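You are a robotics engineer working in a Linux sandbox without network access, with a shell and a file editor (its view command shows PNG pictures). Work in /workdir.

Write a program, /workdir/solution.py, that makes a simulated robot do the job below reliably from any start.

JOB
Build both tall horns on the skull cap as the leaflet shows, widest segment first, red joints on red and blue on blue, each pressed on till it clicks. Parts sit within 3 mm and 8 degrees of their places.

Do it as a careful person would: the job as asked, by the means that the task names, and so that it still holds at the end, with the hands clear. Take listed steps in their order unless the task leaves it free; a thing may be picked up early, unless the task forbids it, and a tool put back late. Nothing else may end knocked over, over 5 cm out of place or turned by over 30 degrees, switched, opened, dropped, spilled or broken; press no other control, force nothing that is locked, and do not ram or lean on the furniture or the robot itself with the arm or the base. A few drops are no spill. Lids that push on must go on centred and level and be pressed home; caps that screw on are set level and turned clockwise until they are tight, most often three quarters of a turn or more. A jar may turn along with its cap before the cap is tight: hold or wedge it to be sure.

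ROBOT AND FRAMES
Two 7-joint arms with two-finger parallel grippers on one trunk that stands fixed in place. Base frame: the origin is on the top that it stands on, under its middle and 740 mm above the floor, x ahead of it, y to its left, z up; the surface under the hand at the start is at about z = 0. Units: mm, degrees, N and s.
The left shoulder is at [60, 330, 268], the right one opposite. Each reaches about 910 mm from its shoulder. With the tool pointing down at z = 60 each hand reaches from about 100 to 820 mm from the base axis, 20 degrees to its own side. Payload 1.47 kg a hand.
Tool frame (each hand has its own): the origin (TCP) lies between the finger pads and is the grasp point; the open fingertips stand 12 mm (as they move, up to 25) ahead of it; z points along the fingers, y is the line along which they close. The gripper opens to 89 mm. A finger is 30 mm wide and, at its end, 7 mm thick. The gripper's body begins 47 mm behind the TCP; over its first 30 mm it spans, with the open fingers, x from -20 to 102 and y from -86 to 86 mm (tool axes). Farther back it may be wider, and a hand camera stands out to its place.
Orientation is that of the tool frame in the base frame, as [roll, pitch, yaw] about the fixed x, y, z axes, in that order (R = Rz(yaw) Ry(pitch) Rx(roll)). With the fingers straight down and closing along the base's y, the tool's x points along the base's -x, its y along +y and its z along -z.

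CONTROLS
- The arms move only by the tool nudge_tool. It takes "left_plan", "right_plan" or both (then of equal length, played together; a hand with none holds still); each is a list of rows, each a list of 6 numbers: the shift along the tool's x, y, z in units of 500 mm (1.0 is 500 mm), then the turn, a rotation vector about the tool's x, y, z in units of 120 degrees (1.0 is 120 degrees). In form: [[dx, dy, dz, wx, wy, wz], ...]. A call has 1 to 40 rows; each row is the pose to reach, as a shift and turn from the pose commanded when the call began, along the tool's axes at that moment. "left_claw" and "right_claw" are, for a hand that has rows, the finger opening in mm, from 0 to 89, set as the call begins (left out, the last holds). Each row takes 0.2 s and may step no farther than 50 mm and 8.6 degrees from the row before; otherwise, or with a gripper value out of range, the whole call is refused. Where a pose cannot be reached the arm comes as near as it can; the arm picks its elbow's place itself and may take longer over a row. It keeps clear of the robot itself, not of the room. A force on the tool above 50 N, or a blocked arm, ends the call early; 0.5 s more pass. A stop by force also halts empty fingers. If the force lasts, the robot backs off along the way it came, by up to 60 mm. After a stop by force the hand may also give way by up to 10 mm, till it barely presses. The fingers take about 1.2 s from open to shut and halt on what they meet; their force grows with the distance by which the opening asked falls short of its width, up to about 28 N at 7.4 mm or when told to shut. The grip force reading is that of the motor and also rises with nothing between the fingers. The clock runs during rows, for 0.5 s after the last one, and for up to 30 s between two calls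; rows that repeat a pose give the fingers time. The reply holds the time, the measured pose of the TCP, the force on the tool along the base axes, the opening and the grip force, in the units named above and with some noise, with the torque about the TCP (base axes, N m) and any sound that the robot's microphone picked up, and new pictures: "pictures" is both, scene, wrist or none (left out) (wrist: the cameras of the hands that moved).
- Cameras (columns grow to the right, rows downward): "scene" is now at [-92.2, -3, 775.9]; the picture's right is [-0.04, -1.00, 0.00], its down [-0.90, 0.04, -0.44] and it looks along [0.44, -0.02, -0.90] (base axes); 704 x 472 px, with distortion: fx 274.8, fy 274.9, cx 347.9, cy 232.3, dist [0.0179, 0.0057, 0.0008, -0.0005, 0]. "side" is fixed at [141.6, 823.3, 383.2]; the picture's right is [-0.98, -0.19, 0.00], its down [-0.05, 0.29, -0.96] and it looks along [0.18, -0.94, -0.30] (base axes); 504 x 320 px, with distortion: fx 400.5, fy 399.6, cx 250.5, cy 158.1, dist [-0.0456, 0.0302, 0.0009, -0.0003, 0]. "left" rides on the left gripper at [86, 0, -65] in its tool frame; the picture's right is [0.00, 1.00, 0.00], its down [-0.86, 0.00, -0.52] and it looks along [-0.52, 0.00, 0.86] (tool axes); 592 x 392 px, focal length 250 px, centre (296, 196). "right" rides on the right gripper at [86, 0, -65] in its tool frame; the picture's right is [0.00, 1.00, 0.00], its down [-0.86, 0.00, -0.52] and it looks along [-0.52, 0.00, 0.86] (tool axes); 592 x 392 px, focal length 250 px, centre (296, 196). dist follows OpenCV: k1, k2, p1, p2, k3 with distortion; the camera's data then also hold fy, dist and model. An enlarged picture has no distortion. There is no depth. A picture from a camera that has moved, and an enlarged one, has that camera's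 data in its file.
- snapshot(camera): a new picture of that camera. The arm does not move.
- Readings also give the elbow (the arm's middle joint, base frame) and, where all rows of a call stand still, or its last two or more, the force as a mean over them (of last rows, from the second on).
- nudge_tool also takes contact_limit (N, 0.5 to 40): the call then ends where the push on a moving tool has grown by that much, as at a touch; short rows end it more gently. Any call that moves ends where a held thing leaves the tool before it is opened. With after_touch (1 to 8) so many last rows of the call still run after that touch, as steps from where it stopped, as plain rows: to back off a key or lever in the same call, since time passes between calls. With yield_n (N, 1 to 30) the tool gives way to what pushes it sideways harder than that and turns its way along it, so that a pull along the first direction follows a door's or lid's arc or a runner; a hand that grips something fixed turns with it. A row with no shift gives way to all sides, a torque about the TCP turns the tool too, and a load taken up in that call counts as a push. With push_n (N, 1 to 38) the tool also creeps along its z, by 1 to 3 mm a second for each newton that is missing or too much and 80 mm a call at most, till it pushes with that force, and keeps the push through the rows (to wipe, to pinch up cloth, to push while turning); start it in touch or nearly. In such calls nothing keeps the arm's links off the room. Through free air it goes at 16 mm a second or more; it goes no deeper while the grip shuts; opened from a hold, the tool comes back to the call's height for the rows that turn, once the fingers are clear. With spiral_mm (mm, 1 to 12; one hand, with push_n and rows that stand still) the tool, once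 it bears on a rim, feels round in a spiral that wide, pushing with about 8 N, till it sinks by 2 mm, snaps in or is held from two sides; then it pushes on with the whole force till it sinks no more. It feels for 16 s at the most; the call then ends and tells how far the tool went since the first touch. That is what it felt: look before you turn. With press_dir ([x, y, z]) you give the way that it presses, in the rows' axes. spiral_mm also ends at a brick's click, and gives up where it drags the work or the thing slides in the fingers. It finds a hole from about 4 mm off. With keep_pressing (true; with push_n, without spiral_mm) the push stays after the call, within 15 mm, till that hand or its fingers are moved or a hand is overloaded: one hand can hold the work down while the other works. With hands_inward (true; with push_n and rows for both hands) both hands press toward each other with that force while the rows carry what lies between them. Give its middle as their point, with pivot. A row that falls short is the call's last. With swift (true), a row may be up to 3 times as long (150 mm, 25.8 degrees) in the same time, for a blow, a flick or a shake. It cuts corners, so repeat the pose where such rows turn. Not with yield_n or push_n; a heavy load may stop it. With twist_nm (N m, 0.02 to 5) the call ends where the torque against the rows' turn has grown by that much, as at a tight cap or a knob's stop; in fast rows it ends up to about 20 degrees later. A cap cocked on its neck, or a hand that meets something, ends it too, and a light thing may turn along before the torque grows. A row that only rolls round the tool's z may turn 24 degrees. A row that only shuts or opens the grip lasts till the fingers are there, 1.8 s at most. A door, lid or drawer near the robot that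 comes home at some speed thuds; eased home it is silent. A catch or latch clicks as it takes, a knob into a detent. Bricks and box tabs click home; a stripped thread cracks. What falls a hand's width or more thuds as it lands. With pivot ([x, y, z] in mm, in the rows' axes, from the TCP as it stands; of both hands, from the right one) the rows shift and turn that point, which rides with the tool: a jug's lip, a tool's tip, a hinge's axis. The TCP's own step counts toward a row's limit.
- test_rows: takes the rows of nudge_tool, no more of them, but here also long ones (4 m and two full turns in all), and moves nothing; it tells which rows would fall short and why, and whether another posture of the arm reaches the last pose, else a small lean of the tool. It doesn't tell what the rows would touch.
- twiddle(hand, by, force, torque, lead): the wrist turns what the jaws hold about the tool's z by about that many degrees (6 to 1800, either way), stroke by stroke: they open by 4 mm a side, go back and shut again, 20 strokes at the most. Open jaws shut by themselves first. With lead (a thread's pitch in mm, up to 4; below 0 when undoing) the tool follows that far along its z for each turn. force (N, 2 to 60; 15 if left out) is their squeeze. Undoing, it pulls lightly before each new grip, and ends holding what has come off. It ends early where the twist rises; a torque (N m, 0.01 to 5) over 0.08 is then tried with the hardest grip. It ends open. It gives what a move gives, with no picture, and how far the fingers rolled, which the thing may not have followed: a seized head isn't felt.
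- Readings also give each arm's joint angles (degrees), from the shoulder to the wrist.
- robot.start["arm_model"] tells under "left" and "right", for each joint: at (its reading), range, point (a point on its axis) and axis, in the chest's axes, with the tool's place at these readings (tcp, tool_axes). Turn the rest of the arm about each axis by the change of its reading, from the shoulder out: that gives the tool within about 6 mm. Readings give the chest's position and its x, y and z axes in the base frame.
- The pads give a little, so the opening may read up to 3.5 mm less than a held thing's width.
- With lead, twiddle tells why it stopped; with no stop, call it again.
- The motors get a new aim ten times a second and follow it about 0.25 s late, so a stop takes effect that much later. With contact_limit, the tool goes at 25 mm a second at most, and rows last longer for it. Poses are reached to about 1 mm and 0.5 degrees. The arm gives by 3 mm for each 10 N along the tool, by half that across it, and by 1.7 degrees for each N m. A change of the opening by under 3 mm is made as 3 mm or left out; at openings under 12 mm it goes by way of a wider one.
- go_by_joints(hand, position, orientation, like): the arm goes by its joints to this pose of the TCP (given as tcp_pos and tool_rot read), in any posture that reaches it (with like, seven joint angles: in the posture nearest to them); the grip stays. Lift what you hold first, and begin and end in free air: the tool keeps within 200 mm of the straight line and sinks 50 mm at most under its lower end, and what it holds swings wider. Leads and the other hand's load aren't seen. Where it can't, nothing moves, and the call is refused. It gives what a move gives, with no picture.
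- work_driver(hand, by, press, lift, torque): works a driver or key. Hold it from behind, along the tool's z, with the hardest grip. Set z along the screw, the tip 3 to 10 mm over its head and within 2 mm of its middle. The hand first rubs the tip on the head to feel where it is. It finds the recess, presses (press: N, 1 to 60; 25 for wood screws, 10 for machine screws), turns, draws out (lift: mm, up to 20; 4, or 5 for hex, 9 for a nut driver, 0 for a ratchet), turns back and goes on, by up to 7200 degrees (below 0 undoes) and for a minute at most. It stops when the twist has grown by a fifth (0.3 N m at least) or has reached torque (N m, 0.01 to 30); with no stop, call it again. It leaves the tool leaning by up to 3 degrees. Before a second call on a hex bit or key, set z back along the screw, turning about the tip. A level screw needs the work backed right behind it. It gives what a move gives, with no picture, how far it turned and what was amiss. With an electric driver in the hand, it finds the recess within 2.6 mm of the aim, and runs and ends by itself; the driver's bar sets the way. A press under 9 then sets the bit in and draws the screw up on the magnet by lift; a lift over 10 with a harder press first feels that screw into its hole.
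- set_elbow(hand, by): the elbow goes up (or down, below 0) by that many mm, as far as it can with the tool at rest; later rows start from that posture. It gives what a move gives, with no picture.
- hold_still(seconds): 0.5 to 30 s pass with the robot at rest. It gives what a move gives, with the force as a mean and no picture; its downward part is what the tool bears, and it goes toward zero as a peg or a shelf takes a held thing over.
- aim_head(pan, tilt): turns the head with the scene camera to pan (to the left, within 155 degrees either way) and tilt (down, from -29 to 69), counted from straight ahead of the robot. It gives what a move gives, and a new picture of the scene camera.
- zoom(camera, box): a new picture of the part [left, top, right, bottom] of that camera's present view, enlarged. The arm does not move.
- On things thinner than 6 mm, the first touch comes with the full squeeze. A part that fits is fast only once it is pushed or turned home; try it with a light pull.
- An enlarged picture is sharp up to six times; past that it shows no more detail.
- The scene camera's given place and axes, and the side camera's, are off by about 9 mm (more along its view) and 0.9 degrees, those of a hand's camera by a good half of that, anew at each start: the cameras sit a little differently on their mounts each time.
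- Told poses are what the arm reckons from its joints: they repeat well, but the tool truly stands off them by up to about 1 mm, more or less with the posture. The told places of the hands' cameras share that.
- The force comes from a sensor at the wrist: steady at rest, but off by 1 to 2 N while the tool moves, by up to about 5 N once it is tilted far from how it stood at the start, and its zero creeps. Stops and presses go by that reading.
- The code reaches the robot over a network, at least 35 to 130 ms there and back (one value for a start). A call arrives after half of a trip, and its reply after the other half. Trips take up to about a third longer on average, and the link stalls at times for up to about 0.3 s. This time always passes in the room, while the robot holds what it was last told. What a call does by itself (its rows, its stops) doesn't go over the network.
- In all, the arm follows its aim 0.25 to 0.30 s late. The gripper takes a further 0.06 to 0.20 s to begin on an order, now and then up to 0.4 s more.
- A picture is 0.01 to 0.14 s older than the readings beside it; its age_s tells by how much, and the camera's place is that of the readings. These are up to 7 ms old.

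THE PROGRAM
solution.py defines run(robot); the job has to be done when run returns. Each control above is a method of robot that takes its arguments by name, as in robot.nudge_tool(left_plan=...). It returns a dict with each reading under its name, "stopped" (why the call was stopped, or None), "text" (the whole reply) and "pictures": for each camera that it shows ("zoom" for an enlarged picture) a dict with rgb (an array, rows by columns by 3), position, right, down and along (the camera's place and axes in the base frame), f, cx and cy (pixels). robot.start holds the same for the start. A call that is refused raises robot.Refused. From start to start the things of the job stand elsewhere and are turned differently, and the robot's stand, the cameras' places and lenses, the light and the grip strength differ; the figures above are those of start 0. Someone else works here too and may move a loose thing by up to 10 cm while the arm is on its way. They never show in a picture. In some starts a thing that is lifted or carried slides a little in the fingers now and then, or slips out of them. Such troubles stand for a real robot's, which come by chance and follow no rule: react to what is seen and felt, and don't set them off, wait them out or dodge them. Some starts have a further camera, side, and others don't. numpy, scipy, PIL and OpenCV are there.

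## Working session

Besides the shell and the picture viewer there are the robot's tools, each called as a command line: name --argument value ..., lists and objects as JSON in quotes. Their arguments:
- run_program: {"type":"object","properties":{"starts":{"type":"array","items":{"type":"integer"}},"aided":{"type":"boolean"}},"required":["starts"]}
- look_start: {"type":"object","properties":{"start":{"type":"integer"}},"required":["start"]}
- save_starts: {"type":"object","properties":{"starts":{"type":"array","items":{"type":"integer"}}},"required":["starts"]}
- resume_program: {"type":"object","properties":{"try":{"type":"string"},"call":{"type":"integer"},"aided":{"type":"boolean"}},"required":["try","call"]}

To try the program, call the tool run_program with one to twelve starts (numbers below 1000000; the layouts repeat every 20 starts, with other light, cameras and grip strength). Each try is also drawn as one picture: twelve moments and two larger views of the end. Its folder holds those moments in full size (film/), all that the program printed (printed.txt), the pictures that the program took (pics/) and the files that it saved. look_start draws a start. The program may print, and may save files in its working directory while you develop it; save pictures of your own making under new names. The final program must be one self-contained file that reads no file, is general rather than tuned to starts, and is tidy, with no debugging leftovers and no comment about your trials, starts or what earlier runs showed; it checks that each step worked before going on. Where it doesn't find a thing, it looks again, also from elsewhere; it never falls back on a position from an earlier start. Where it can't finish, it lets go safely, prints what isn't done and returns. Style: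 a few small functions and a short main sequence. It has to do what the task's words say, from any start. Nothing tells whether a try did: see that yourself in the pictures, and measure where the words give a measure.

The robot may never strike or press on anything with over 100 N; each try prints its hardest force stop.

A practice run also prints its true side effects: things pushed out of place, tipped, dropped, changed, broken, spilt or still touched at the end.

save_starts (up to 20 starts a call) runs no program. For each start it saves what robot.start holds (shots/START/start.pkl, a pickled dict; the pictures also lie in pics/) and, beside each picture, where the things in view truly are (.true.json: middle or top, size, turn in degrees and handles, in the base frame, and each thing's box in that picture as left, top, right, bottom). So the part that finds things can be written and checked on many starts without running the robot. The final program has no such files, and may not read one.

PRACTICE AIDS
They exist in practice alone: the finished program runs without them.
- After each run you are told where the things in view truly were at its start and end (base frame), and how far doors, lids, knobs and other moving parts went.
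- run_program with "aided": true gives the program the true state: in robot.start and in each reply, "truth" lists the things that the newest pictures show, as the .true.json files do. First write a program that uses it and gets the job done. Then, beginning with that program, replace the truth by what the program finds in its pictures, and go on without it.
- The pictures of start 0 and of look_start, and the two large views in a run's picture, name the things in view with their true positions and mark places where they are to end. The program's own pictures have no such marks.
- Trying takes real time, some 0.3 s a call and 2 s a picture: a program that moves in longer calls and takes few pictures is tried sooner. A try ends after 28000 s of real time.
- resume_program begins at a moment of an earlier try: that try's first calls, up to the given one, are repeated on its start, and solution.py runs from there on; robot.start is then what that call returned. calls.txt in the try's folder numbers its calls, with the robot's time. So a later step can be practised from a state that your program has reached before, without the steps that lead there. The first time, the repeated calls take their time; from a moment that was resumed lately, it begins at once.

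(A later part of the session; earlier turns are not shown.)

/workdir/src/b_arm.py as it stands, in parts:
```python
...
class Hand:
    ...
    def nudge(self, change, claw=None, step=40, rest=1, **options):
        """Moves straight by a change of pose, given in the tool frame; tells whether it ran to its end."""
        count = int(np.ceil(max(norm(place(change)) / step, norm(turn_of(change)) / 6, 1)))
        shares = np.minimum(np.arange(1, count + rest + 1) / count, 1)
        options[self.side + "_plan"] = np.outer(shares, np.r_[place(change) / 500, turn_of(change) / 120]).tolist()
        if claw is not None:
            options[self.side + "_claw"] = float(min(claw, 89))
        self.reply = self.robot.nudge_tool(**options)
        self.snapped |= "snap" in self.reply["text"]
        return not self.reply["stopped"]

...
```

```bash
cd /workdir && sed -n '/PART 6 -1/,/PART 6 1/p' runs/040_start8/log.txt | cut -c1-235 | sed -E "s/nudge_tool //; s/'(left|right)_plan'://; s/ q \[[^]]*\]//" | tail -48; for s in 1 3 5 7 8; do echo == $s; sed -n '/PART 6 -1/,$p' runs/040_start$s/notes.txt | grep "way\|touch\|eased\|pressed\|SNAP\|sits" | cut -c1-150; done
```

```text
663 { [-0.6, -0.2, -7.5, 0.0, 0.0, 0.0, 3]} -> 862.8 [339.2, 39.3, 252.4] [179.9, 0.7, -152.0] F [-0.2, -0.7, 0.7] M [0.05, -0.03, 0.02] w 20.5 []
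   # eased [-0.   0.2  6.5] False 
664 { [-0.5, 0.1, -13.5, 0.3, 0.2, 0.1, 3]} -> 864.0 [339.7, 40.2, 265.8] [-179.7, 0.4, -152.0] F [-0.3, -0.4, -0.4] M [0.07, -0.03, 0.02] w 20.5 []
665 zoom {'camera': 'left', 'box': [153, 217, 438, 392]}
   #   in hand [-0.1  0.  -0. ] [-0.   0.   0.1] 0.56 | true [343.0, 39.0, 264.0] yaw err -0.8 tilt 0 z [237.0, 291.0]
   #   in hand [ 1.4 -2.3 -0.3] [ 0.8  0.2 -0.4] 0.51 | true [343.0, 39.0, 264.0] yaw err -1.2 tilt 0 z [237.0, 291.0]
666 { [0.6, -0.4, 6.9, -0.1, -0.1, 0.2, 4]} -> 865.4 [338.9, 39.1, 258.5] [-179.8, 0.4, -152.5] F [-0.1, 0.0, -0.4] M [0.01, -0.01, 0.02] w 20.5 []
667 {'contact_limit': 4,  [-0.6, 0.2, 15.6, -0.0, -0.1, -0.3, 9]} -> 867.1 [339.7, 39.4, 252.8] [-179.6, 0.4, -152.5] F [-0.4, -1.3, -0.3] M [0.11, -0.01, 0.02] w 20.5 ["stopped 
   # touch [-0.2 -0.3  6.9] [-0.3 -1.3  0.1] 
668 { [0.2, -0.2, 3.0, 0.0, 0.0, 0.0, 5]} -> 868.7 [340.3, 39.1, 252.5] [-179.5, 0.5, -152.5] F [-0.8, 0.5, 4.9] M [0.07, 0.03, 0.02] w 20.5 []
669 { [0.1, 0.2, 1.8, 0.0, 0.0, 0.0, 4]} -> 870.1 [340.2, 39.0, 252.2] [-179.5, 0.5, -152.4] F [-0.2, 0.7, 6.0] M [0.1, -0.01, 0.01] w 20.5 []
670 { [-0.0, 0.1, 1.7, 0.0, 0.0, 0.0, 4]} -> 871.5 [340.3, 38.8, 252.0] [-179.4, 0.5, -152.5] F [-0.3, 1.1, 7.8] M [0.13, 0.02, 0.01] w 20.5 []
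671 { [-0.1, 0.2, 1.1, 0.0, 0.0, 0.0, 3]} -> 872.6 [340.6, 39.1, 251.9] [-179.7, 0.5, -152.0] F [-1.1, 0.8, 9.6] M [0.07, 0.0, 0.01] w 20.5 []
672 { [0.1, 0.2, 0.8, 0.0, 0.0, 0.0, 3]} -> 873.8 [340.7, 39.1, 251.9] [-179.7, 0.5, -152.0] F [-1.2, 0.9, 11.5] M [0.1, 0.05, 0.01] w 20.5 []
673 { [-1.0, -1.3, -7.5, 0.0, 0.0, 0.0, 3]} -> 875.0 [340.4, 38.9, 252.0] [180.0, 0.3, -152.0] F [-0.7, -0.8, 0.4] M [0.03, 0.01, 0.01] w 20.5 []
   # eased [-0.6 -0.9  6.1] False 
674 { [0.5, 1.0, -13.9, 0.2, -0.2, 0.2, 3]} -> 876.2 [339.1, 39.6, 266.1] [-179.9, 0.7, -152.5] F [-0.2, -0.3, -0.9] M [0.06, -0.03, 0.01] w 20.5 []
675 zoom {'camera': 'left', 'box': [153, 217, 438, 392]}
   #   in hand [ 0. -0. -0.] [ 0. -0. -0.] 0.55 | true [342.0, 38.0, 264.0] yaw err -0.3 tilt 0 z [237.0, 291.0]
   #   in hand [ 1.4 -2.2 -0.3] [ 0.9  0.2 -0.5] 0.52 | true [342.0, 38.0, 264.0] yaw err -0.7 tilt 0 z [237.0, 291.0]
676 { [-0.2, -0.2, 7.2, 0.1, 0.2, -0.3, 4]} -> 877.7 [339.9, 39.7, 259.1] [-179.4, 0.5, -152.0] F [-0.1, -0.2, -0.6] M [0.03, -0.01, 0.02] w 20.5 []
677 {'contact_limit': 4,  [0.6, 0.3, 16.2, -0.4, 0.0, 0.2, 10]} -> 879.5 [340.1, 39.6, 252.8] [-179.4, 0.4, -152.0] F [-0.8, -1.1, -0.2] M [0.07, -0.05, 0.02] w 20.5 ["stopped in
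   # touch [-0.2 -0.7  6.9] [-0.7 -0.9  0.4] 
678 { [0.2, -0.1, 3.0, 0.0, 0.0, 0.0, 5]} -> 881.1 [340.3, 39.1, 252.5] [-179.7, 0.8, -152.0] F [0.2, 0.3, 4.7] M [0.11, 0.0, 0.02] w 20.5 []
679 { [-0.1, 0.1, 1.8, 0.0, 0.0, 0.0, 4]} -> 882.5 [340.7, 39.0, 252.2] [-179.6, 0.7, -152.0] F [-0.7, 0.0, 6.5] M [0.06, -0.01, 0.01] w 20.5 []
680 { [0.1, 0.1, 1.5, 0.0, 0.0, 0.0, 3]} -> 883.6 [340.9, 39.2, 252.1] [-179.6, 0.5, -152.0] F [-0.4, 0.2, 7.9] M [0.08, 0.05, 0.01] w 20.5 []
681 { [0.0, 0.1, 1.0, 0.0, 0.0, 0.0, 3]} -> 884.8 [341.1, 39.2, 252.0] [-179.5, 0.5, -152.0] F [-0.8, 0.5, 9.5] M [0.07, 0.05, 0.01] w 20.5 []
682 { [-1.0, -1.0, -6.5, 0.0, 0.0, 0.0, 3]} -> 886.0 [340.9, 38.9, 252.2] [-179.9, 0.3, -152.0] F [-0.8, -0.6, 0.3] M [0.03, -0.03, 0.01] w 20.5 []
   # eased [-0.7 -1.4  6.3] False 
683 { [0.2, 0.0, 3.0, 0.0, 0.0, 0.0, 5]} -> 887.6 [341.1, 38.7, 252.4] [-179.8, 0.4, -152.0] F [-1.7, 0.8, 5.3] M [0.07, 0.0, 0.01] w 20.5 []
684 { [0.2, 0.3, 1.8, 0.0, 0.0, 0.0, 4]} -> 889.0 [341.0, 38.8, 252.3] [-179.7, 0.4, -152.0] F [-0.8, 1.1, 6.8] M [0.09, 0.02, 0.0] w 20.5 []
685 { [0.0, 0.3, 1.8, 0.0, 0.0, 0.0, 4]} -> 890.3 [340.7, 39.2, 251.6] [-179.6, 0.4, -152.0] F [-1.3, 0.6, 9.4] M [0.11, 0.04, 0.01] w 20.5 []
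686 { [0.1, 0.3, 1.8, 0.0, 0.0, 0.0, 4]} -> 891.7 [340.7, 39.4, 251.2] [-179.6, 0.4, -152.0] F [-2.1, 1.7, 11.8] M [0.09, 0.07, 0.01] w 20.5 []
687 { [0.2, 0.5, 1.8, 0.0, 0.0, 0.0, 4]} -> 893.1 [341.1, 39.7, 250.6] [-179.6, 0.4, -152.0] F [-3.0, 2.6, 14.3] M [0.12, 0.1, 0.0] w 20.5 []
688 { [0.3, 0.8, 1.8, 0.0, 0.0, 0.0, 4]} -> 894.5 [340.9, 39.9, 250.4] [-179.4, 0.5, -152.0] F [-2.2, 3.0, 16.2] M [0.11, 0.06, 0.01] w 20.5 []
689 { [0.1, 0.8, 1.8, 0.0, 0.0, 0.0, 4]} -> 895.9 [340.8, 40.3, 249.9] [-179.2, 0.6, -152.0] F [-2.4, 2.6, 18.7] M [0.09, 0.13, 0.0] w 20.5 []
690 { [0.2, 0.7, 1.8, 0.0, 0.0, 0.0, 4]} -> 897.2 [340.6, 40.5, 249.8] [-179.1, 0.7, -152.0] F [-1.7, 2.5, 20.3] M [0.12, 0.09, 0.01] w 20.5 []
691 { [0.1, 0.7, 1.8, 0.0, 0.0, 0.0, 4]} -> 898.6 [340.7, 40.6, 249.4] [-179.0, 0.7, -152.0] F [-1.8, 2.8, 21.9] M [0.12, 0.1, 0.01] w 20.5 []
692 { [0.0, 0.7, 1.8, 0.0, 0.0, 0.0, 4]} -> 900.0 [340.7, 41.1, 248.5] [-178.8, 0.8, -151.9] F [-0.5, 2.0, 24.0] M [0.06, 0.08, 0.01] w 20.5 []
693 { [-0.1, 0.5, 1.8, 0.0, 0.0, 0.0, 4]} -> 901.4 [340.8, 41.3, 245.4] [-178.8, 0.9, -151.9] F [-0.3, 0.6, 21.7] M [0.09, -0.05, 0.03] w 20.8 []
694 { [-0.0, 0.2, 1.8, 0.0, 0.0, 0.0, 4]} -> 902.8 [341.2, 41.3, 245.2] [-178.7, 0.9, -152.0] F [-1.5, 1.0, 24.3] M [0.13, -0.01, 0.01] w 20.8 ['heard: snap']
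695 { [-2.6, -3.9, -15.7, 0.0, 0.0, 0.0, 6]} -> 904.6 [340.7, 39.6, 245.9] [-179.7, 0.3, -152.1] F [-2.7, -2.2, 1.9] M [0.02, -0.04, 0.02] w 20.8 []
   # pressed [-0.  -1.2  0. ] True 
696 { [0.0, 0.0, 0.0, 0.0, 0.0, 0.0, 5], 'left_claw': 36.53702714150624} -> 906.5 [341.9, 41.8, 244.7] [-179.7, 0.3, -152.1] F [-0.2, -0.7, -0.2] M [0.11, -0.03, 0.02] w 36.5 []
697 { [-0.0, -0.0, -80.0, -0.0, 0.0, 0.0, 8]} -> 908.7 [340.4, 41.6, 325.2] [-179.7, 0.3, -152.1] F [-0.1, -0.5, -0.4] M [0.08, 0.0, 0.02] w 36.5 []
698 zoom {'camera': 'left', 'box': [202, 143, 386, 265]}
   # sits [-0.2 -0.2  0. ] [ 0.  -0.  -2.6] 0.48 | true [345.0, 39.0, 244.0] yaw err -1.0 tilt 7 z [215.0, 273.0]
   # PART 6 1 
== 1
[624] way left (0, 0, 1) 
[652] way left (0, 0, -1) 
[673] touch [-0.7 -0.6  6. ] [-0.1  0.2  0.3] 
[679] eased [ 0.5  0.3  4.5] False 
[687] SNAP between [-0.7, 1.6, 18.9] [-0.1, 0.1, 14.9]
[688] pressed [ 0.6  0.4 -0.8] True 
[691] sits [-0.  -0.3  0. ] [-0.  -0.   2.3] 0.55 | true [292.0, 88.0, 244.0] yaw err -0.9 tilt 0 z [217.0, 271.0]
[698] way left (0, 0, 1) 
[719] touch [ 0.9  0.4  6.6] [-0.2  0.3  0.7] 
[726] eased [ 1.3  2.1  4.3] False 
[734] SNAP between [-1.3, 0.4, 17.1] [-0.2, -0.4, 13.6]
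[735] pressed [ 1.4  2.7 -0.7] True 
[738] sits [ 0.4  0.2  0. ] [-0.   0.  -0.1] 0.52 | true [293.0, -109.0, 244.0] yaw err 1.1 tilt 0 z [217.0, 271.0]
== 3
[587] way left (0, 0, -1) 
[608] touch [-1.1 -0.6  6.8] [-0.5  0.2  0.9] 
[612] eased [ 0.7 -0.1  6.4] False 
[616] touch [-0.8 -0.3  7. ] [ 0.5 -0.1  0.5] 
[621] eased [-0.1 -0.9  6.3] False 
[625] touch [-0.4 -0.5  7.1] [-0.3 -0.1  0.5] 
[630] eased [ 0.1 -0.6  6. ] False 
[641] SNAP between [-0.9, 2.2, 26.5] [0.8, -0.2, 22.8]
[642] pressed [ 0.7 -0.3 -1.1] True 
[645] sits [-0.  -0.4 -0. ] [ 0.1  0.   0.9] 0.56 | true [293.0, 87.0, 244.0] yaw err -1.0 tilt 0 z [217.0, 271.0]
[653] way left (0, 0, 1) 
[674] touch [ 0.5  0.2  6.5] [-0.1  0.   0.7] 
[679] eased [ 1.2  1.   5.6] False 
[689] SNAP between [0.8, 0.9, 24.5] [1.5, -0.6, 20.9]
[690] pressed [ 1.5  2.2 -1. ] True 
[693] sits [-0.  -0.1  0. ] [-0.   0.  -1.2] 0.51 | true [293.0, -109.0, 244.0] yaw err 1.0 tilt 1 z [217.0, 271.0]
== 5
[631] way left (0, 0, 1) 
[652] touch [-0.7 -0.7  6.7] [-0.1 -0.4  0.2] 
[656] eased [-0.3 -0.7  6.4] False 
[660] touch [-0.4 -0.2  6.7] [-0.2 -0.4  0.3] 
[664] eased [-0.3 -0.4  6.2] False 
[668] touch [-0.4 -0.3  6.9] [-0.1 -0.6 -0.2] 
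[674] eased [-0.4 -1.1  6. ] False 
[685] SNAP between [-2.2, 3.4, 24.6] [-1.7, 1.9, 21.4]
[686] pressed [ 0.3 -1.1 -1. ] True 
[689] sits [-0.3 -0.2  0. ] [ 0.   0.   0.2] 0.63 | true [293.0, 87.0, 244.0] yaw err -0.1 tilt 0 z [217.0, 271.0]
[697] way left (0, 0, -1) 
[718] touch [ 0.8 -0.4  6.4] [-0.2  0.4  0.4] 
[724] eased [ 0.5  0.2  5.4] False 
[734] SNAP between [-2.1, 1.9, 22.3] [-0.5, 0.5, 18.5]
[735] pressed [ 0.9 -0.1 -0.9] True 
[738] sits [ 0.3  0.2 -0. ] [-0.1  0.  -2.4] 0.52 | true [293.0, -109.0, 244.0] yaw err 0.9 tilt 1 z [217.0, 271.0]
== 7
[586] way left (0, 0, -1) 
[607] touch [-0.9 -0.5  6.1] [-0.5 -0.1 -0.5] 
[611] eased [-0.7 -0.4  5.8] False 
[615] touch [-0.7 -0.7  6. ] [-0.6  0.   0.8] 
[620] eased [-0.2 -0.7  4.9] False 
[627] SNAP between [-1.1, 1.5, 16.3] [0.0, 1.2, 14.5]
[628] pressed [ 0.3  0.2 -0.2] True 
[631] sits [-0.  -0.2  0. ] [-0.  -0.   1.2] 0.58 | true [343.0, -13.0, 244.0] yaw err -0.1 tilt 0 z [217.0, 271.0]
== 8
[636] way left (0, 0, 1) 
[657] touch [-0.8 -0.2  7. ] [-0.2 -0.6  0.3] 
[663] eased [-0.   0.2  6.5] False 
[667] touch [-0.2 -0.3  6.9] [-0.3 -1.3  0.1] 
[673] eased [-0.6 -0.9  6.1] False 
[677] touch [-0.2 -0.7  6.9] [-0.7 -0.9  0.4] 
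[682] eased [-0.7 -1.4  6.3] False 
[694] SNAP between [-0.3, 0.6, 21.7] [-1.5, 1.0, 24.3]
[695] pressed [-0.  -1.2  0. ] True 
[698] sits [-0.2 -0.2  0. ] [ 0.  -0.  -2.6] 0.48 | true [345.0, 39.0, 244.0] yaw err -1.0 tilt 7 z [215.0, 273.0]
[707] way left (0, 0, 1) 
[728] touch [ 0.9  0.   7. ] [ 0.  -0.2  0.5] 
[734] eased [ 1.1  1.3  5.6] False 
[746] SNAP between [-0.4, 0.5, 23.8] [0.0, -0.9, 22.2]
[747] pressed [ 1.6  2.5 -1.1] True 
[750] sits [ 0.2  0.3  0.1] [-0.   0.   0.3] 0.58 | true [343.0, -158.0, 244.0] yaw err 0.0 tilt 2 z [216.0, 271.0]
```

```bash
cd /workdir && grep -n "joint \[" runs/040_start8/log.txt | tail -2; sed -n '/PART 6 -1/,/touch/p' runs/040_start8/log.txt | cut -c1-200 | tail -14; grep -c . runs/040_start8/calls.txt; grep -c REFUSED runs/040_start8/log.txt; sed -n '654,658p' runs/040_start8/calls.txt
```

```text
889:   # joint [ 0.4 -0.1 -0. ] [ 0.  0.  0.] 0.63 
985:   # joint [ 0.1  0.7 -0. ] [-0.  0.  0.] 0.60 
650 go_by_joints {'hand': 'left', 'position': [339.2, 38.9, 325.9], 'like': [33.7, -15.4, 11.0, 116.6, 2.6, 78.2, -108.0], 'orientation': [-179.7, 0.5, -151.8]} -> 848.4 [339.3, 39.3, 326.7] [-179.6, 
651 nudge_tool {'left_plan': [0.3, -0.3, 0.8, -0.1, 0.0, -0.3, 4]} -> 849.8 [339.6, 39.2, 325.6] [-179.6, 0.5, -151.6] F [-0.3, -0.3, -0.5] M [0.05, -0.04, 0.02] w 20.5 q [31, -16, 13, 117, 3, 78, -10
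652 zoom {'camera': 'left', 'box': [153, 218, 438, 392]}
   #   in hand [ 0.  -0.1 -0. ] [-0.   0.   0.1] 0.55 | true [342.0, 38.0, 323.0] yaw err -0.6 tilt 0 z [296.0, 350.0]
   #   in hand [ 0.2 -0.5 -0.4] [-0.7 -0.3  0.4] 0.57 | true [342.0, 38.0, 323.0] yaw err -0.4 tilt 0 z [296.0, 350.0]
653 zoom {'camera': 'left', 'box': [228, 126, 370, 221]}
   # joint [ 0.4 -0.1 -0. ] [ 0.  0.  0.] 0.63 
654 nudge_tool {'left_plan': [0.8, 0.8, 59.7, -0.2, 0.0, 0.4, 5]} -> 851.6 [338.9, 39.3, 265.6] [-179.8, 0.4, -152.0] F [-0.1, -0.3, -0.5] M [0.05, -0.02, 0.02] w 20.5 q [32, -15, 13, 126, 3, 68, -109
655 zoom {'camera': 'left', 'box': [153, 218, 438, 392]}
   #   in hand [-0.2  0.2 -0. ] [-0.   0.   0.1] 0.56 | true [342.0, 38.0, 263.0] yaw err -0.9 tilt 0 z [236.0, 290.0]
   #   in hand [ 1.2 -2.  -0.3] [ 0.8  0.3 -0.3] 0.51 | true [342.0, 38.0, 263.0] yaw err -1.3 tilt 0 z [236.0, 290.0]
656 nudge_tool {'left_plan': [-0.5, -0.0, 6.7, 0.0, -0.1, 0.1, 4]} -> 853.1 [339.0, 39.5, 259.1] [-179.8, 0.4, -152.0] F [-0.3, -0.1, -0.2] M [0.02, -0.03, 0.02] w 20.5 q [32, -14, 14, 127, 3, 67, -10
657 nudge_tool {'contact_limit': 4, 'left_plan': [-0.3, -0.1, 16.2, 0.0, -0.1, 0.1, 10]} -> 854.9 [339.7, 38.7, 252.9] [-179.8, 0.4, -152.0] F [-0.5, -0.7, 0.1] M [0.04, -0.02, 0.01] w 20.5 q [32, -14
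   # touch [-0.8 -0.2  7. ] [-0.2 -0.6  0.3] 
750
0
654 851.6 s nudge_tool
655 851.6 s zoom
656 853.1 s nudge_tool
657 854.9 s nudge_tool
658 856.5 s nudge_tool
```

```bash
cd /workdir && cat mk.sh && wc -l src/*.py dev/*.py && cat src/a_head.py src/b_arm.py
```

```text
cd /workdir; cat src/a_head.py src/b_arm.py src/c_vision.py src/d_site.py src/e_task.py dev/log.py > solution.py && python -m py_compile solution.py && rm -rf __pycache__
    89 src/a_head.py
   290 src/b_arm.py
   169 src/c_vision.py
   230 src/d_site.py
   214 src/e_task.py
    24 dev/boot.py
   118 dev/bundle.py
    20 dev/e1.py
    24 dev/e2.py
    31 dev/e3.py
   106 dev/e4.py
    15 dev/ev.py
     9 dev/geo.py
    50 dev/kin.py
    53 dev/lib.py
     9 dev/load.py
    52 dev/log.py
    13 dev/mkset.py
    25 dev/mock.py
    22 dev/mock2.py
    58 dev/model.py
     9 dev/mont.py
    29 dev/mv.py
   118 dev/plan.py
    31 dev/resume.py
    39 dev/t1.py
    10 dev/t2.py
     8 dev/t3.py
    18 dev/t4.py
    30 dev/vis.py
    13 dev/x.py
  1926 total
"""Builds both tall horns on the skull cap, level by level.

The head camera finds the parts roughly; a hand camera then measures each part, its place in the
fingers and the peg it goes on by fitting the part's outline. Poses are 4 x 4 matrices; mm, degrees, N.
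"""
from collections import Counter, namedtuple
from contextlib import suppress
from itertools import product

import cv2
import numpy as np
from numpy.linalg import inv, norm
from scipy.optimize import least_squares
from scipy.spatial.transform import Rotation

RED, OCHRE, BLUE = -1, 0, 1     # red and blue are also the signs by which the horns are mirrored
TINTS = {RED: (1, -1.5, 0.5), OCHRE: (0, 1, -1), BLUE: (-0.5, -0.5, 1)}      # weights of log R, G, B
NAMES = {RED: "red", BLUE: "blue"}
TIP = 6                     # the level above the six segments
RISE = 27.0                 # height of a segment's body
JOINT_HEIGHT = 46.0         # of the cap's joints over the board
JOINT_SPACING = 92.0
CHAMFER = 1.25              # of a peg's top
FINGERTIPS = 24.0           # ahead of the TCP
UP = np.array([0.0, 0.0, 1.0])


class Trouble(Exception):
    """A step did not work out."""


# ---------------------------------------------------------------- geometry

def frame(shift=(0, 0, 0), turn=(0, 0, 0)):
    pose = np.eye(4)
    pose[:3, :3] = Rotation.from_rotvec(turn, degrees=True).as_matrix()
    pose[:3, 3] = shift
    return pose


def upright(point, yaw):
    return frame(point, (0, 0, yaw))


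def pointing_down(point, yaw, pitch=0, roll=0):
    """A tool pose; the hand's camera looks toward the yaw."""
    return upright(point, yaw) @ frame(turn=(0, 180 + pitch, 0)) @ frame(turn=(roll, 0, 0))


def raised(pose, height):
    return frame(height * UP) @ pose


def backed(tool, distance):
    return tool @ frame(-distance * UP)


def place(pose):
    return pose[:3, 3]


def turn_of(pose):
    return Rotation.from_matrix(pose[:3, :3]).as_rotvec(degrees=True)


def yaw_of(pose):
    return np.degrees(np.arctan2(pose[1, 0], pose[0, 0]))


def apart(pose, other):
    return norm(place(pose) - place(other))


def carry(pose, points):
    return points @ pose[:3, :3].T + place(pose)


def unit(v):
    return v / norm(v, axis=-1, keepdims=True)


def swapped(matrices):
    return np.swapaxes(matrices, -1, -2)


def distances(a, b):
    return np.sqrt(np.abs((a * a).sum(-1)[..., None] + (b * b).sum(-1)[..., None, :] - 2 * a @ swapped(b)))


# ---------------------------------------------------------------- the arms and the room

UPPER_ARM, FOREARM, WRIST = np.array([[52.5, 0, 293], [-77.5, 0, 342.5], [-76, 0, 246.8]])
FLANGE = np.diag([-1.0, -1.0, 1.0])
LOWEST = np.array([-125, -65, -125, 15, -75, 15, -168])         # the wrist is never flipped
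HIGHEST = np.array([125, 100, 125, 176, 75, 150, 168])
PARKS = np.array([(0, -30, 0, 110, 0, 100, -90), (-6, -42, 10, 105, 0, 117, -90), (100, 10, -104, 88, 10, 95, -90)], float)
# Balls that enclose an arm: link, origin (shoulder, elbow, wrist), x, y (inboard), z, radius.
ARM_BALLS = [
    (0, 0, 0, 0, -230, 60), (0, 0, 0, 0, -160, 52), (0, 0, 0, 0, -80, 54), (0, 0, 0, 0, 0, 58), (0, 0, 0, -30, -20, 60),
    (1, 0, 0, 75, 0, 58), (1, 0, 0, 75, 70, 56), (1, 0, 0, 65, 130, 56), (1, 0, 0, 0, 150, 52),
    (2, 0, 0, 0, 210, 52), (2, 1, -20, 0, -30, 54), (2, 1, 0, 0, 0, 54),
    (3, 1, 0, -72, 0, 54), (3, 1, -40, -72, 45, 52), (3, 1, -75, -65, 95, 52), (3, 1, -77, 0, 130, 48), (3, 1, -77, 0, 200, 46),
    (4, 2, 0, 0, -85, 48), (4, 2, 0, -45, -70, 46), (4, 2, 0, -50, 0, 48), (4, 2, 0, 0, 0, 48),
    (5, 2, -76, 0, 0, 46), (5, 2, -76, 0, 60, 44), (5, 2, -76, 0, 115, 48)]
SHOULDER_BALLS, WRIST_BALLS = slice(9), slice(17, None)


def hand_balls(opening):
    """Balls that enclose the gripper, its camera and its load: x, y, z, radius in the tool frame."""
    half = opening / 2
    tip = np.sqrt(55 ** 2 - (half - 9) ** 2) - 30
    finger = [(-8, 3, -6, 7), (8, 3, -6, 7), (0, 6, -22, 14), (0, 12, -42, 17), (0, 22, -68, 21)]
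    body = [(0, 0, -115, 44), (-35, 0, -115, 28), (0, 22, -75, 30), (0, -22, -75, 30),
            (86, 0, -65, 20), (55, 0, -88, 16), (0, 0, 6, 22)]
    return np.array(body + [(x, side * (half + y), tip + z, r) for side in (1, -1) for x, y, z, r in finger])


def about(axis, angles):
    angles = np.asarray(angles)
    i, j = (axis + 1) % 3, (axis + 2) % 3
    turns = np.zeros(angles.shape + (3, 3))
    turns[..., axis, axis] = 1
    turns[..., i, i] = turns[..., j, j] = np.cos(angles)
    turns[..., j, i], turns[..., i, j] = np.sin(angles), -np.sin(angles)
    return turns


def triad(a, b):
    normal = unit(np.cross(a, b))
    return np.stack([a, normal, np.cross(a, normal)], -1)


class Arm:
    """Kinematics of one arm; the left one mirrors the right one."""

    def __init__(self, side):
        self.inboard = 1 if side == "right" else -1
        self.shoulder = np.array([60, -330.0 * self.inboard, 268])
        self.signs = np.resize([self.inboard, 1], 7)

    def forward(self, q):
        """The links' turns, the shoulder, elbow and wrist, and the tool's place and turn."""
        links = [np.eye(3)]
        for i, angle in enumerate(np.moveaxis(np.radians(q * self.signs), -1, 0)):
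            links.append(links[-1] @ about(1 if i % 2 else 2, angle))
        elbow = self.shoulder + links[3] @ UPPER_ARM
        wrist = elbow + links[4] @ FOREARM
        return links[1:], (self.shoulder, elbow, wrist), wrist + links[6] @ WRIST, links[7] @ FLANGE

    def balls(self, q, opening):
        links, origins, point, turn = self.forward(q)
        hand = hand_balls(opening)
        centres = np.stack([origins[o] + links[k] @ [x, y * self.inboard, z] for k, o, x, y, z, _ in ARM_BALLS], -2)
        centres = np.concatenate([centres, point[..., None, :] + hand[:, :3] @ swapped(turn)], -2)
        return centres, np.r_[[ball[5] for ball in ARM_BALLS], hand[:, 3]]

    @np.errstate(invalid="ignore")
    def postures(self, pose):
        """Joint angles that reach the pose, for a sweep of the last joint."""
        q7 = np.radians(np.arange(LOWEST[6], HIGHEST[6], 3))
        link6 = pose[:3, :3] @ FLANGE @ about(2, -q7)
        reach = place(pose) - link6 @ WRIST - self.shoulder
        a, b = norm(UPPER_ARM), norm(FOREARM)
        q4 = (np.arccos(((reach ** 2).sum(1) - a * a - b * b) / (2 * a * b))
              + np.arcsin(UPPER_ARM[0] / a) - np.arcsin(FOREARM[0] / b))
        bend, reach, axis6 = about(1, q4), unit(reach), link6[:, :, 1]
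        span = unit(UPPER_ARM + bend @ FOREARM)
        across = np.cross(axis6, reach)
        share = ((span * bend[:, :, 2]).sum(1) / norm(across, axis=1))[:, None]
        found = []
        for wrist in (1, -1):
            axis5 = unit(np.cross(across, axis6)) * share + wrist * unit(across) * np.sqrt(1 - share ** 2)
            link3 = triad(reach, axis5) @ swapped(triad(span, bend[:, :, 2]))
            rest = swapped(link3 @ bend) @ link6
            q5, q6 = np.arctan2(-rest[:, 0, 1], rest[:, 1, 1]), np.arctan2(-rest[:, 2, 0], rest[:, 2, 2])
            for s in (1, -1):
                found.append(np.c_[np.arctan2(s * link3[:, 1, 2], s * link3[:, 0, 2]), s * np.arccos(link3[:, 2, 2]),
                                   np.arctan2(s * link3[:, 2, 1], -s * link3[:, 2, 0]), q4, q5, q6, q7])
        q = np.degrees(np.concatenate(found)) * self.signs
        return q[((q >= LOWEST) & (q <= HIGHEST)).all(1)]


def gap(balls, others):
    return (distances(balls[0], others[0]) - balls[1][:, None] - others[1]).min((-1, -2))


class Room:
    """The space the arms keep to: between the walls, under the shelf, before the leaning leaflet and off
    the things, which are upright cylinders (x, y, radius, top)."""

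    def __init__(self):
        self.right, self.left, self.far = -465.0, 465.0, 420.0
        self.things = {"unseen": (520, 0, 380, 150), "unseen left": (330, 420, 200, 150), "unseen right": (330, -420, 200, 150)}

    def widen(self, y, margin):
        self.right, self.left = min(self.right, np.min(y - margin)), max(self.left, np.max(y + margin))

    def near(self, point):
        """The names of the things that stand at a point."""
        return [name for name, thing in self.things.items() if norm(thing[:2] - point[:2]) < 28]

    def clearance(self, balls, other_arm, ignore=(), slack=-10):
        centres, r = balls
        x, y, z = np.moveaxis(centres, -1, 0)
        walls = np.minimum(y - self.right, self.left - y) + 12
        leaflet = np.maximum((self.far + z / 2 - x) / 1.12, np.minimum(z - 275, self.far + 225 - x)) + 8
        head_post = np.hypot(y, x + 0.14 * z) - 35
        table = np.where(np.arange(len(r)) > 5, z + 16, np.inf)
        shelf = 820 - z - 0.3 * np.maximum(x - 300, 0)
        free = np.min([walls, leaflet, head_post, table, shelf], 0)
        things = np.array([thing for name, thing in self.things.items() if name not in ignore])
        if len(things):
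            beside = np.maximum(distances(centres[..., :2], things[:, :2]) - things[:, 2], 0)
            free = np.minimum(free, np.hypot(beside, np.maximum(z[..., None] - things[:, 3], 0)).min(-1) + slack)
        own = gap(*[(centres[..., part, :], r[part]) for part in (WRIST_BALLS, SHOULDER_BALLS)]) + 10
        return np.min([(free - r).min(-1), own, gap(balls, other_arm) - 28], 0)


def awkwardness(q, clearance):
    return 30 * np.exp((26 - clearance.clip(-20, 40)) / 6) + np.abs(q[:, 4])


class Hand:
    """One arm with its gripper and camera."""

    def __init__(self, robot, side, room):
        self.robot, self.side, self.room, self.arm = robot, side, room, Arm(side)
        self.other = None
        self.reply = robot.start
        self.mount = frame((86, 0, -65), (0, -31.2, 0)) @ frame(turn=(0, 0, 90))
        self.random = np.random.default_rng(0)
        self.grip = None            # the held part's pose in the tool frame
        self.snapped = False
        centres, r = self.balls()
        room.widen(centres[:, 1], r - 25)

    def read(self, name):
        return np.array(self.reply[f"{self.side}_{name}"], float)

    @property
    def pose(self):
        return frame(self.read("tcp_pos"), Rotation.from_euler("xyz", self.read("tool_rot"), degrees=True).as_rotvec(degrees=True))

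    def balls(self, q=None):
        return self.arm.balls(self.read("joint angles") if q is None else q, self.read("width").clip(40, 89))

    def nudge(self, change, claw=None, step=40, rest=1, **options):
        """Moves straight by a change of pose, given in the tool frame; tells whether it ran to its end."""
        count = int(np.ceil(max(norm(place(change)) / step, norm(turn_of(change)) / 6, 1)))
        shares = np.minimum(np.arange(1, count + rest + 1) / count, 1)
        options[self.side + "_plan"] = np.outer(shares, np.r_[place(change) / 500, turn_of(change) / 120]).tolist()
        if claw is not None:
            options[self.side + "_claw"] = float(min(claw, 89))
        self.reply = self.robot.nudge_tool(**options)
        self.snapped |= "snap" in self.reply["text"]
        return not self.reply["stopped"]

    def shift(self, by, **options):
        return self.nudge(frame(self.pose[:3, :3].T @ by), **options)

    def go(self, pose, **options):
        """Moves straight to a pose; tells whether it got there."""
        done = self.nudge(inv(self.pose) @ pose, **options)
        return done and apart(self.pose, pose) < 3

    def open_to(self, width):
        if abs(self.read("width") - width) > 2:
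            self.nudge(np.eye(4), claw=width, rest=4)

    def touch(self, pose, force):
        """Moves gently toward a pose; tells whether it met something on the way."""
        return not self.nudge(inv(self.pose) @ pose, step=2, contact_limit=force)

    def press(self, lowest, most, rest_force):
        """Presses down in small steps, giving way sideways, till it snaps, sinks to a pose or bears the given force."""
        aim = place(self.pose)
        for _ in range(32):
            force = self.read("wrist_force") - rest_force
            if self.snapped or force[2] > most or self.pose[2, 3] < lowest[2, 3]:
                break
            step = np.r_[0.2 * force[:2], -np.clip(0.3 * (most + 2 - force[2]), 0.8, 3 if force[2] < 5 else 1.8)]
            aim = aim + step if self.shift(step, step=1.5, rest=2) else place(self.pose)
        self.shift(place(self.pose) - aim, step=4)

    def stations(self, poses, opening, other_arm):
        """Postures at the first pose, and the least clearance on going on straight to what stands at the last."""
        ignore = self.room.near(carry(poses[-1], FINGERTIPS * UP))
        first = q = self.arm.postures(poses[0])
        if not len(first):
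            return first, np.zeros(0)
        clearance = self.room.clearance(self.arm.balls(q, opening), other_arm)
        for pose in poses[1:]:
            options = self.arm.postures(pose)
            if not len(options):
                return options, np.zeros(0)
            before, q = q, options[distances(q, options).argmin(1)]
            clearance = np.minimum(clearance, self.room.clearance(self.arm.balls(q, opening), other_arm, ignore, 10))
            clearance[np.abs(q - before).max(1) > 45] = -99
        return first, clearance

    def rate(self, chains, wanted):
        """Cost and least clearance of joint moves along chains of postures; a tight start only has to be left."""
        start, end = chains[:, :-1], chains[:, 1:]
        length = norm((end - start) * [1, 1, 1, 1, 0.7, 0.7, 0.4], axis=-1)
        share = np.linspace(0, 1, int(np.clip(length.max() / 6, 8, 24)))[:, None, None, None]
        q = start + (end - start) * share
        clearance = self.room.clearance(self.balls(q), self.other.balls())
        covered = np.cumsum(length, 1) - length * (1 - share[..., 0])
        clearance += np.maximum(wanted - clearance[0, 0, 0] - 0.3 * covered, 0)
        tool = self.arm.forward(q)[2]
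        clearance = np.minimum(clearance, 165 - norm(tool - tool[0] - (tool[-1] - tool[0]) * share, axis=-1))
        clearance = np.minimum(clearance, 55 + tool[..., 2] - tool[[0, -1], ..., 2].min(0))
        least, tight = clearance.min((0, 2)), (np.maximum(22 - clearance, 0) ** 2).mean(0)
        return (length * (0.5 + tight / 30)).sum(1) + 10 * np.maximum(wanted - least, 0) ** 1.5, least

    def plan(self, goals, costs):
        """A clear chain of postures to one of the goals, with as few stops as will do."""
        here = self.read("joint angles")
        wanted = np.clip(self.room.clearance(self.balls(goals), self.other.balls()).max() - 2, 4, 16)
        best = np.inf, None, None
        for stops in range(4):
            goal = self.random.integers(len(goals), size=150) if stops else np.arange(len(goals))
            chains = here + (goals[goal, None] - here) * np.linspace(0, 1, stops + 2)[:, None]
            kept = 0
            for spread in (30, 25, 20, 14, 10, 7, 4) if stops else (0,):
                inner = chains[kept:, 1:-1]
                inner += self.random.normal(0, spread, inner.shape) * (self.random.random(inner.shape) < 0.7)
                inner[:] = inner.clip(LOWEST + 6, HIGHEST - 6)
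                cost, least = self.rate(chains, wanted)
                cost += costs[goal] + 40 * stops
                order = np.argsort(cost)[:8]
                if cost[order[0]] < best[0]:
                    best = cost[order[0]], chains[order[0], 1:], least[order[0]]
                order, kept = np.resize(order, 64), 8
                chains, goal = chains[order], goal[order]
            if best[2] >= wanted:
                break
        return best[1] if best[2] >= wanted - 8 else None

    def reach(self, goals, costs):
        for _ in range(5):
            chain = self.plan(goals, costs)
            if chain is not None and all(self.take_posture(q) for q in chain):
                return
        raise Trouble(f"the {self.side} arm finds no clear way")

    def take_posture(self, q):
        _, _, point, turn = self.arm.forward(q)
        try:
            self.reply = self.robot.go_by_joints(
                hand=self.side, position=point.tolist(), like=q.tolist(),
                orientation=Rotation.from_matrix(turn).as_euler("xyz", degrees=True).tolist())
        except self.robot.Refused:
            return False
        return not self.reply["stopped"] and np.abs(self.read("joint angles") - q).max() < 15

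    def travel(self, poses, opening):
        """Goes to the first pose in a posture from which the others can be reached in a straight line."""
        q, clearance = self.stations(poses, opening, self.other.balls())
        if not len(q) or clearance.max() < 5:
            raise Trouble(f"the {self.side} hand has no room there")
        costs = awkwardness(q, clearance)
        order = np.argsort(costs + 0.2 * np.abs(q - self.read("joint angles")).max(1))[:16]
        self.reach(q[order], costs[order])
        self.go(poses[0], rest=3)

    def look(self, point, half, tool=None):
        """An enlarged picture of a point's surroundings."""
        camera = (self.pose if tool is None else tool) @ self.mount
        x, y, z = carry(inv(camera), point)
        corners = np.array([x - 1.5 * half, y - half, x + 1.5 * half, y + half]) * 250 / z + [296, 196, 296, 196]
        box = corners.clip([0, 0, 60, 40], [532, 352, 592, 392]).astype(int).tolist()
        return Picture(self.robot.zoom(camera=self.side, box=box)["pictures"]["zoom"], camera)

    def park(self, which=0):
        if np.abs(self.read("joint angles") - PARKS[which]).max() > 10:
            self.reach(PARKS[[which]], np.zeros(1))
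```

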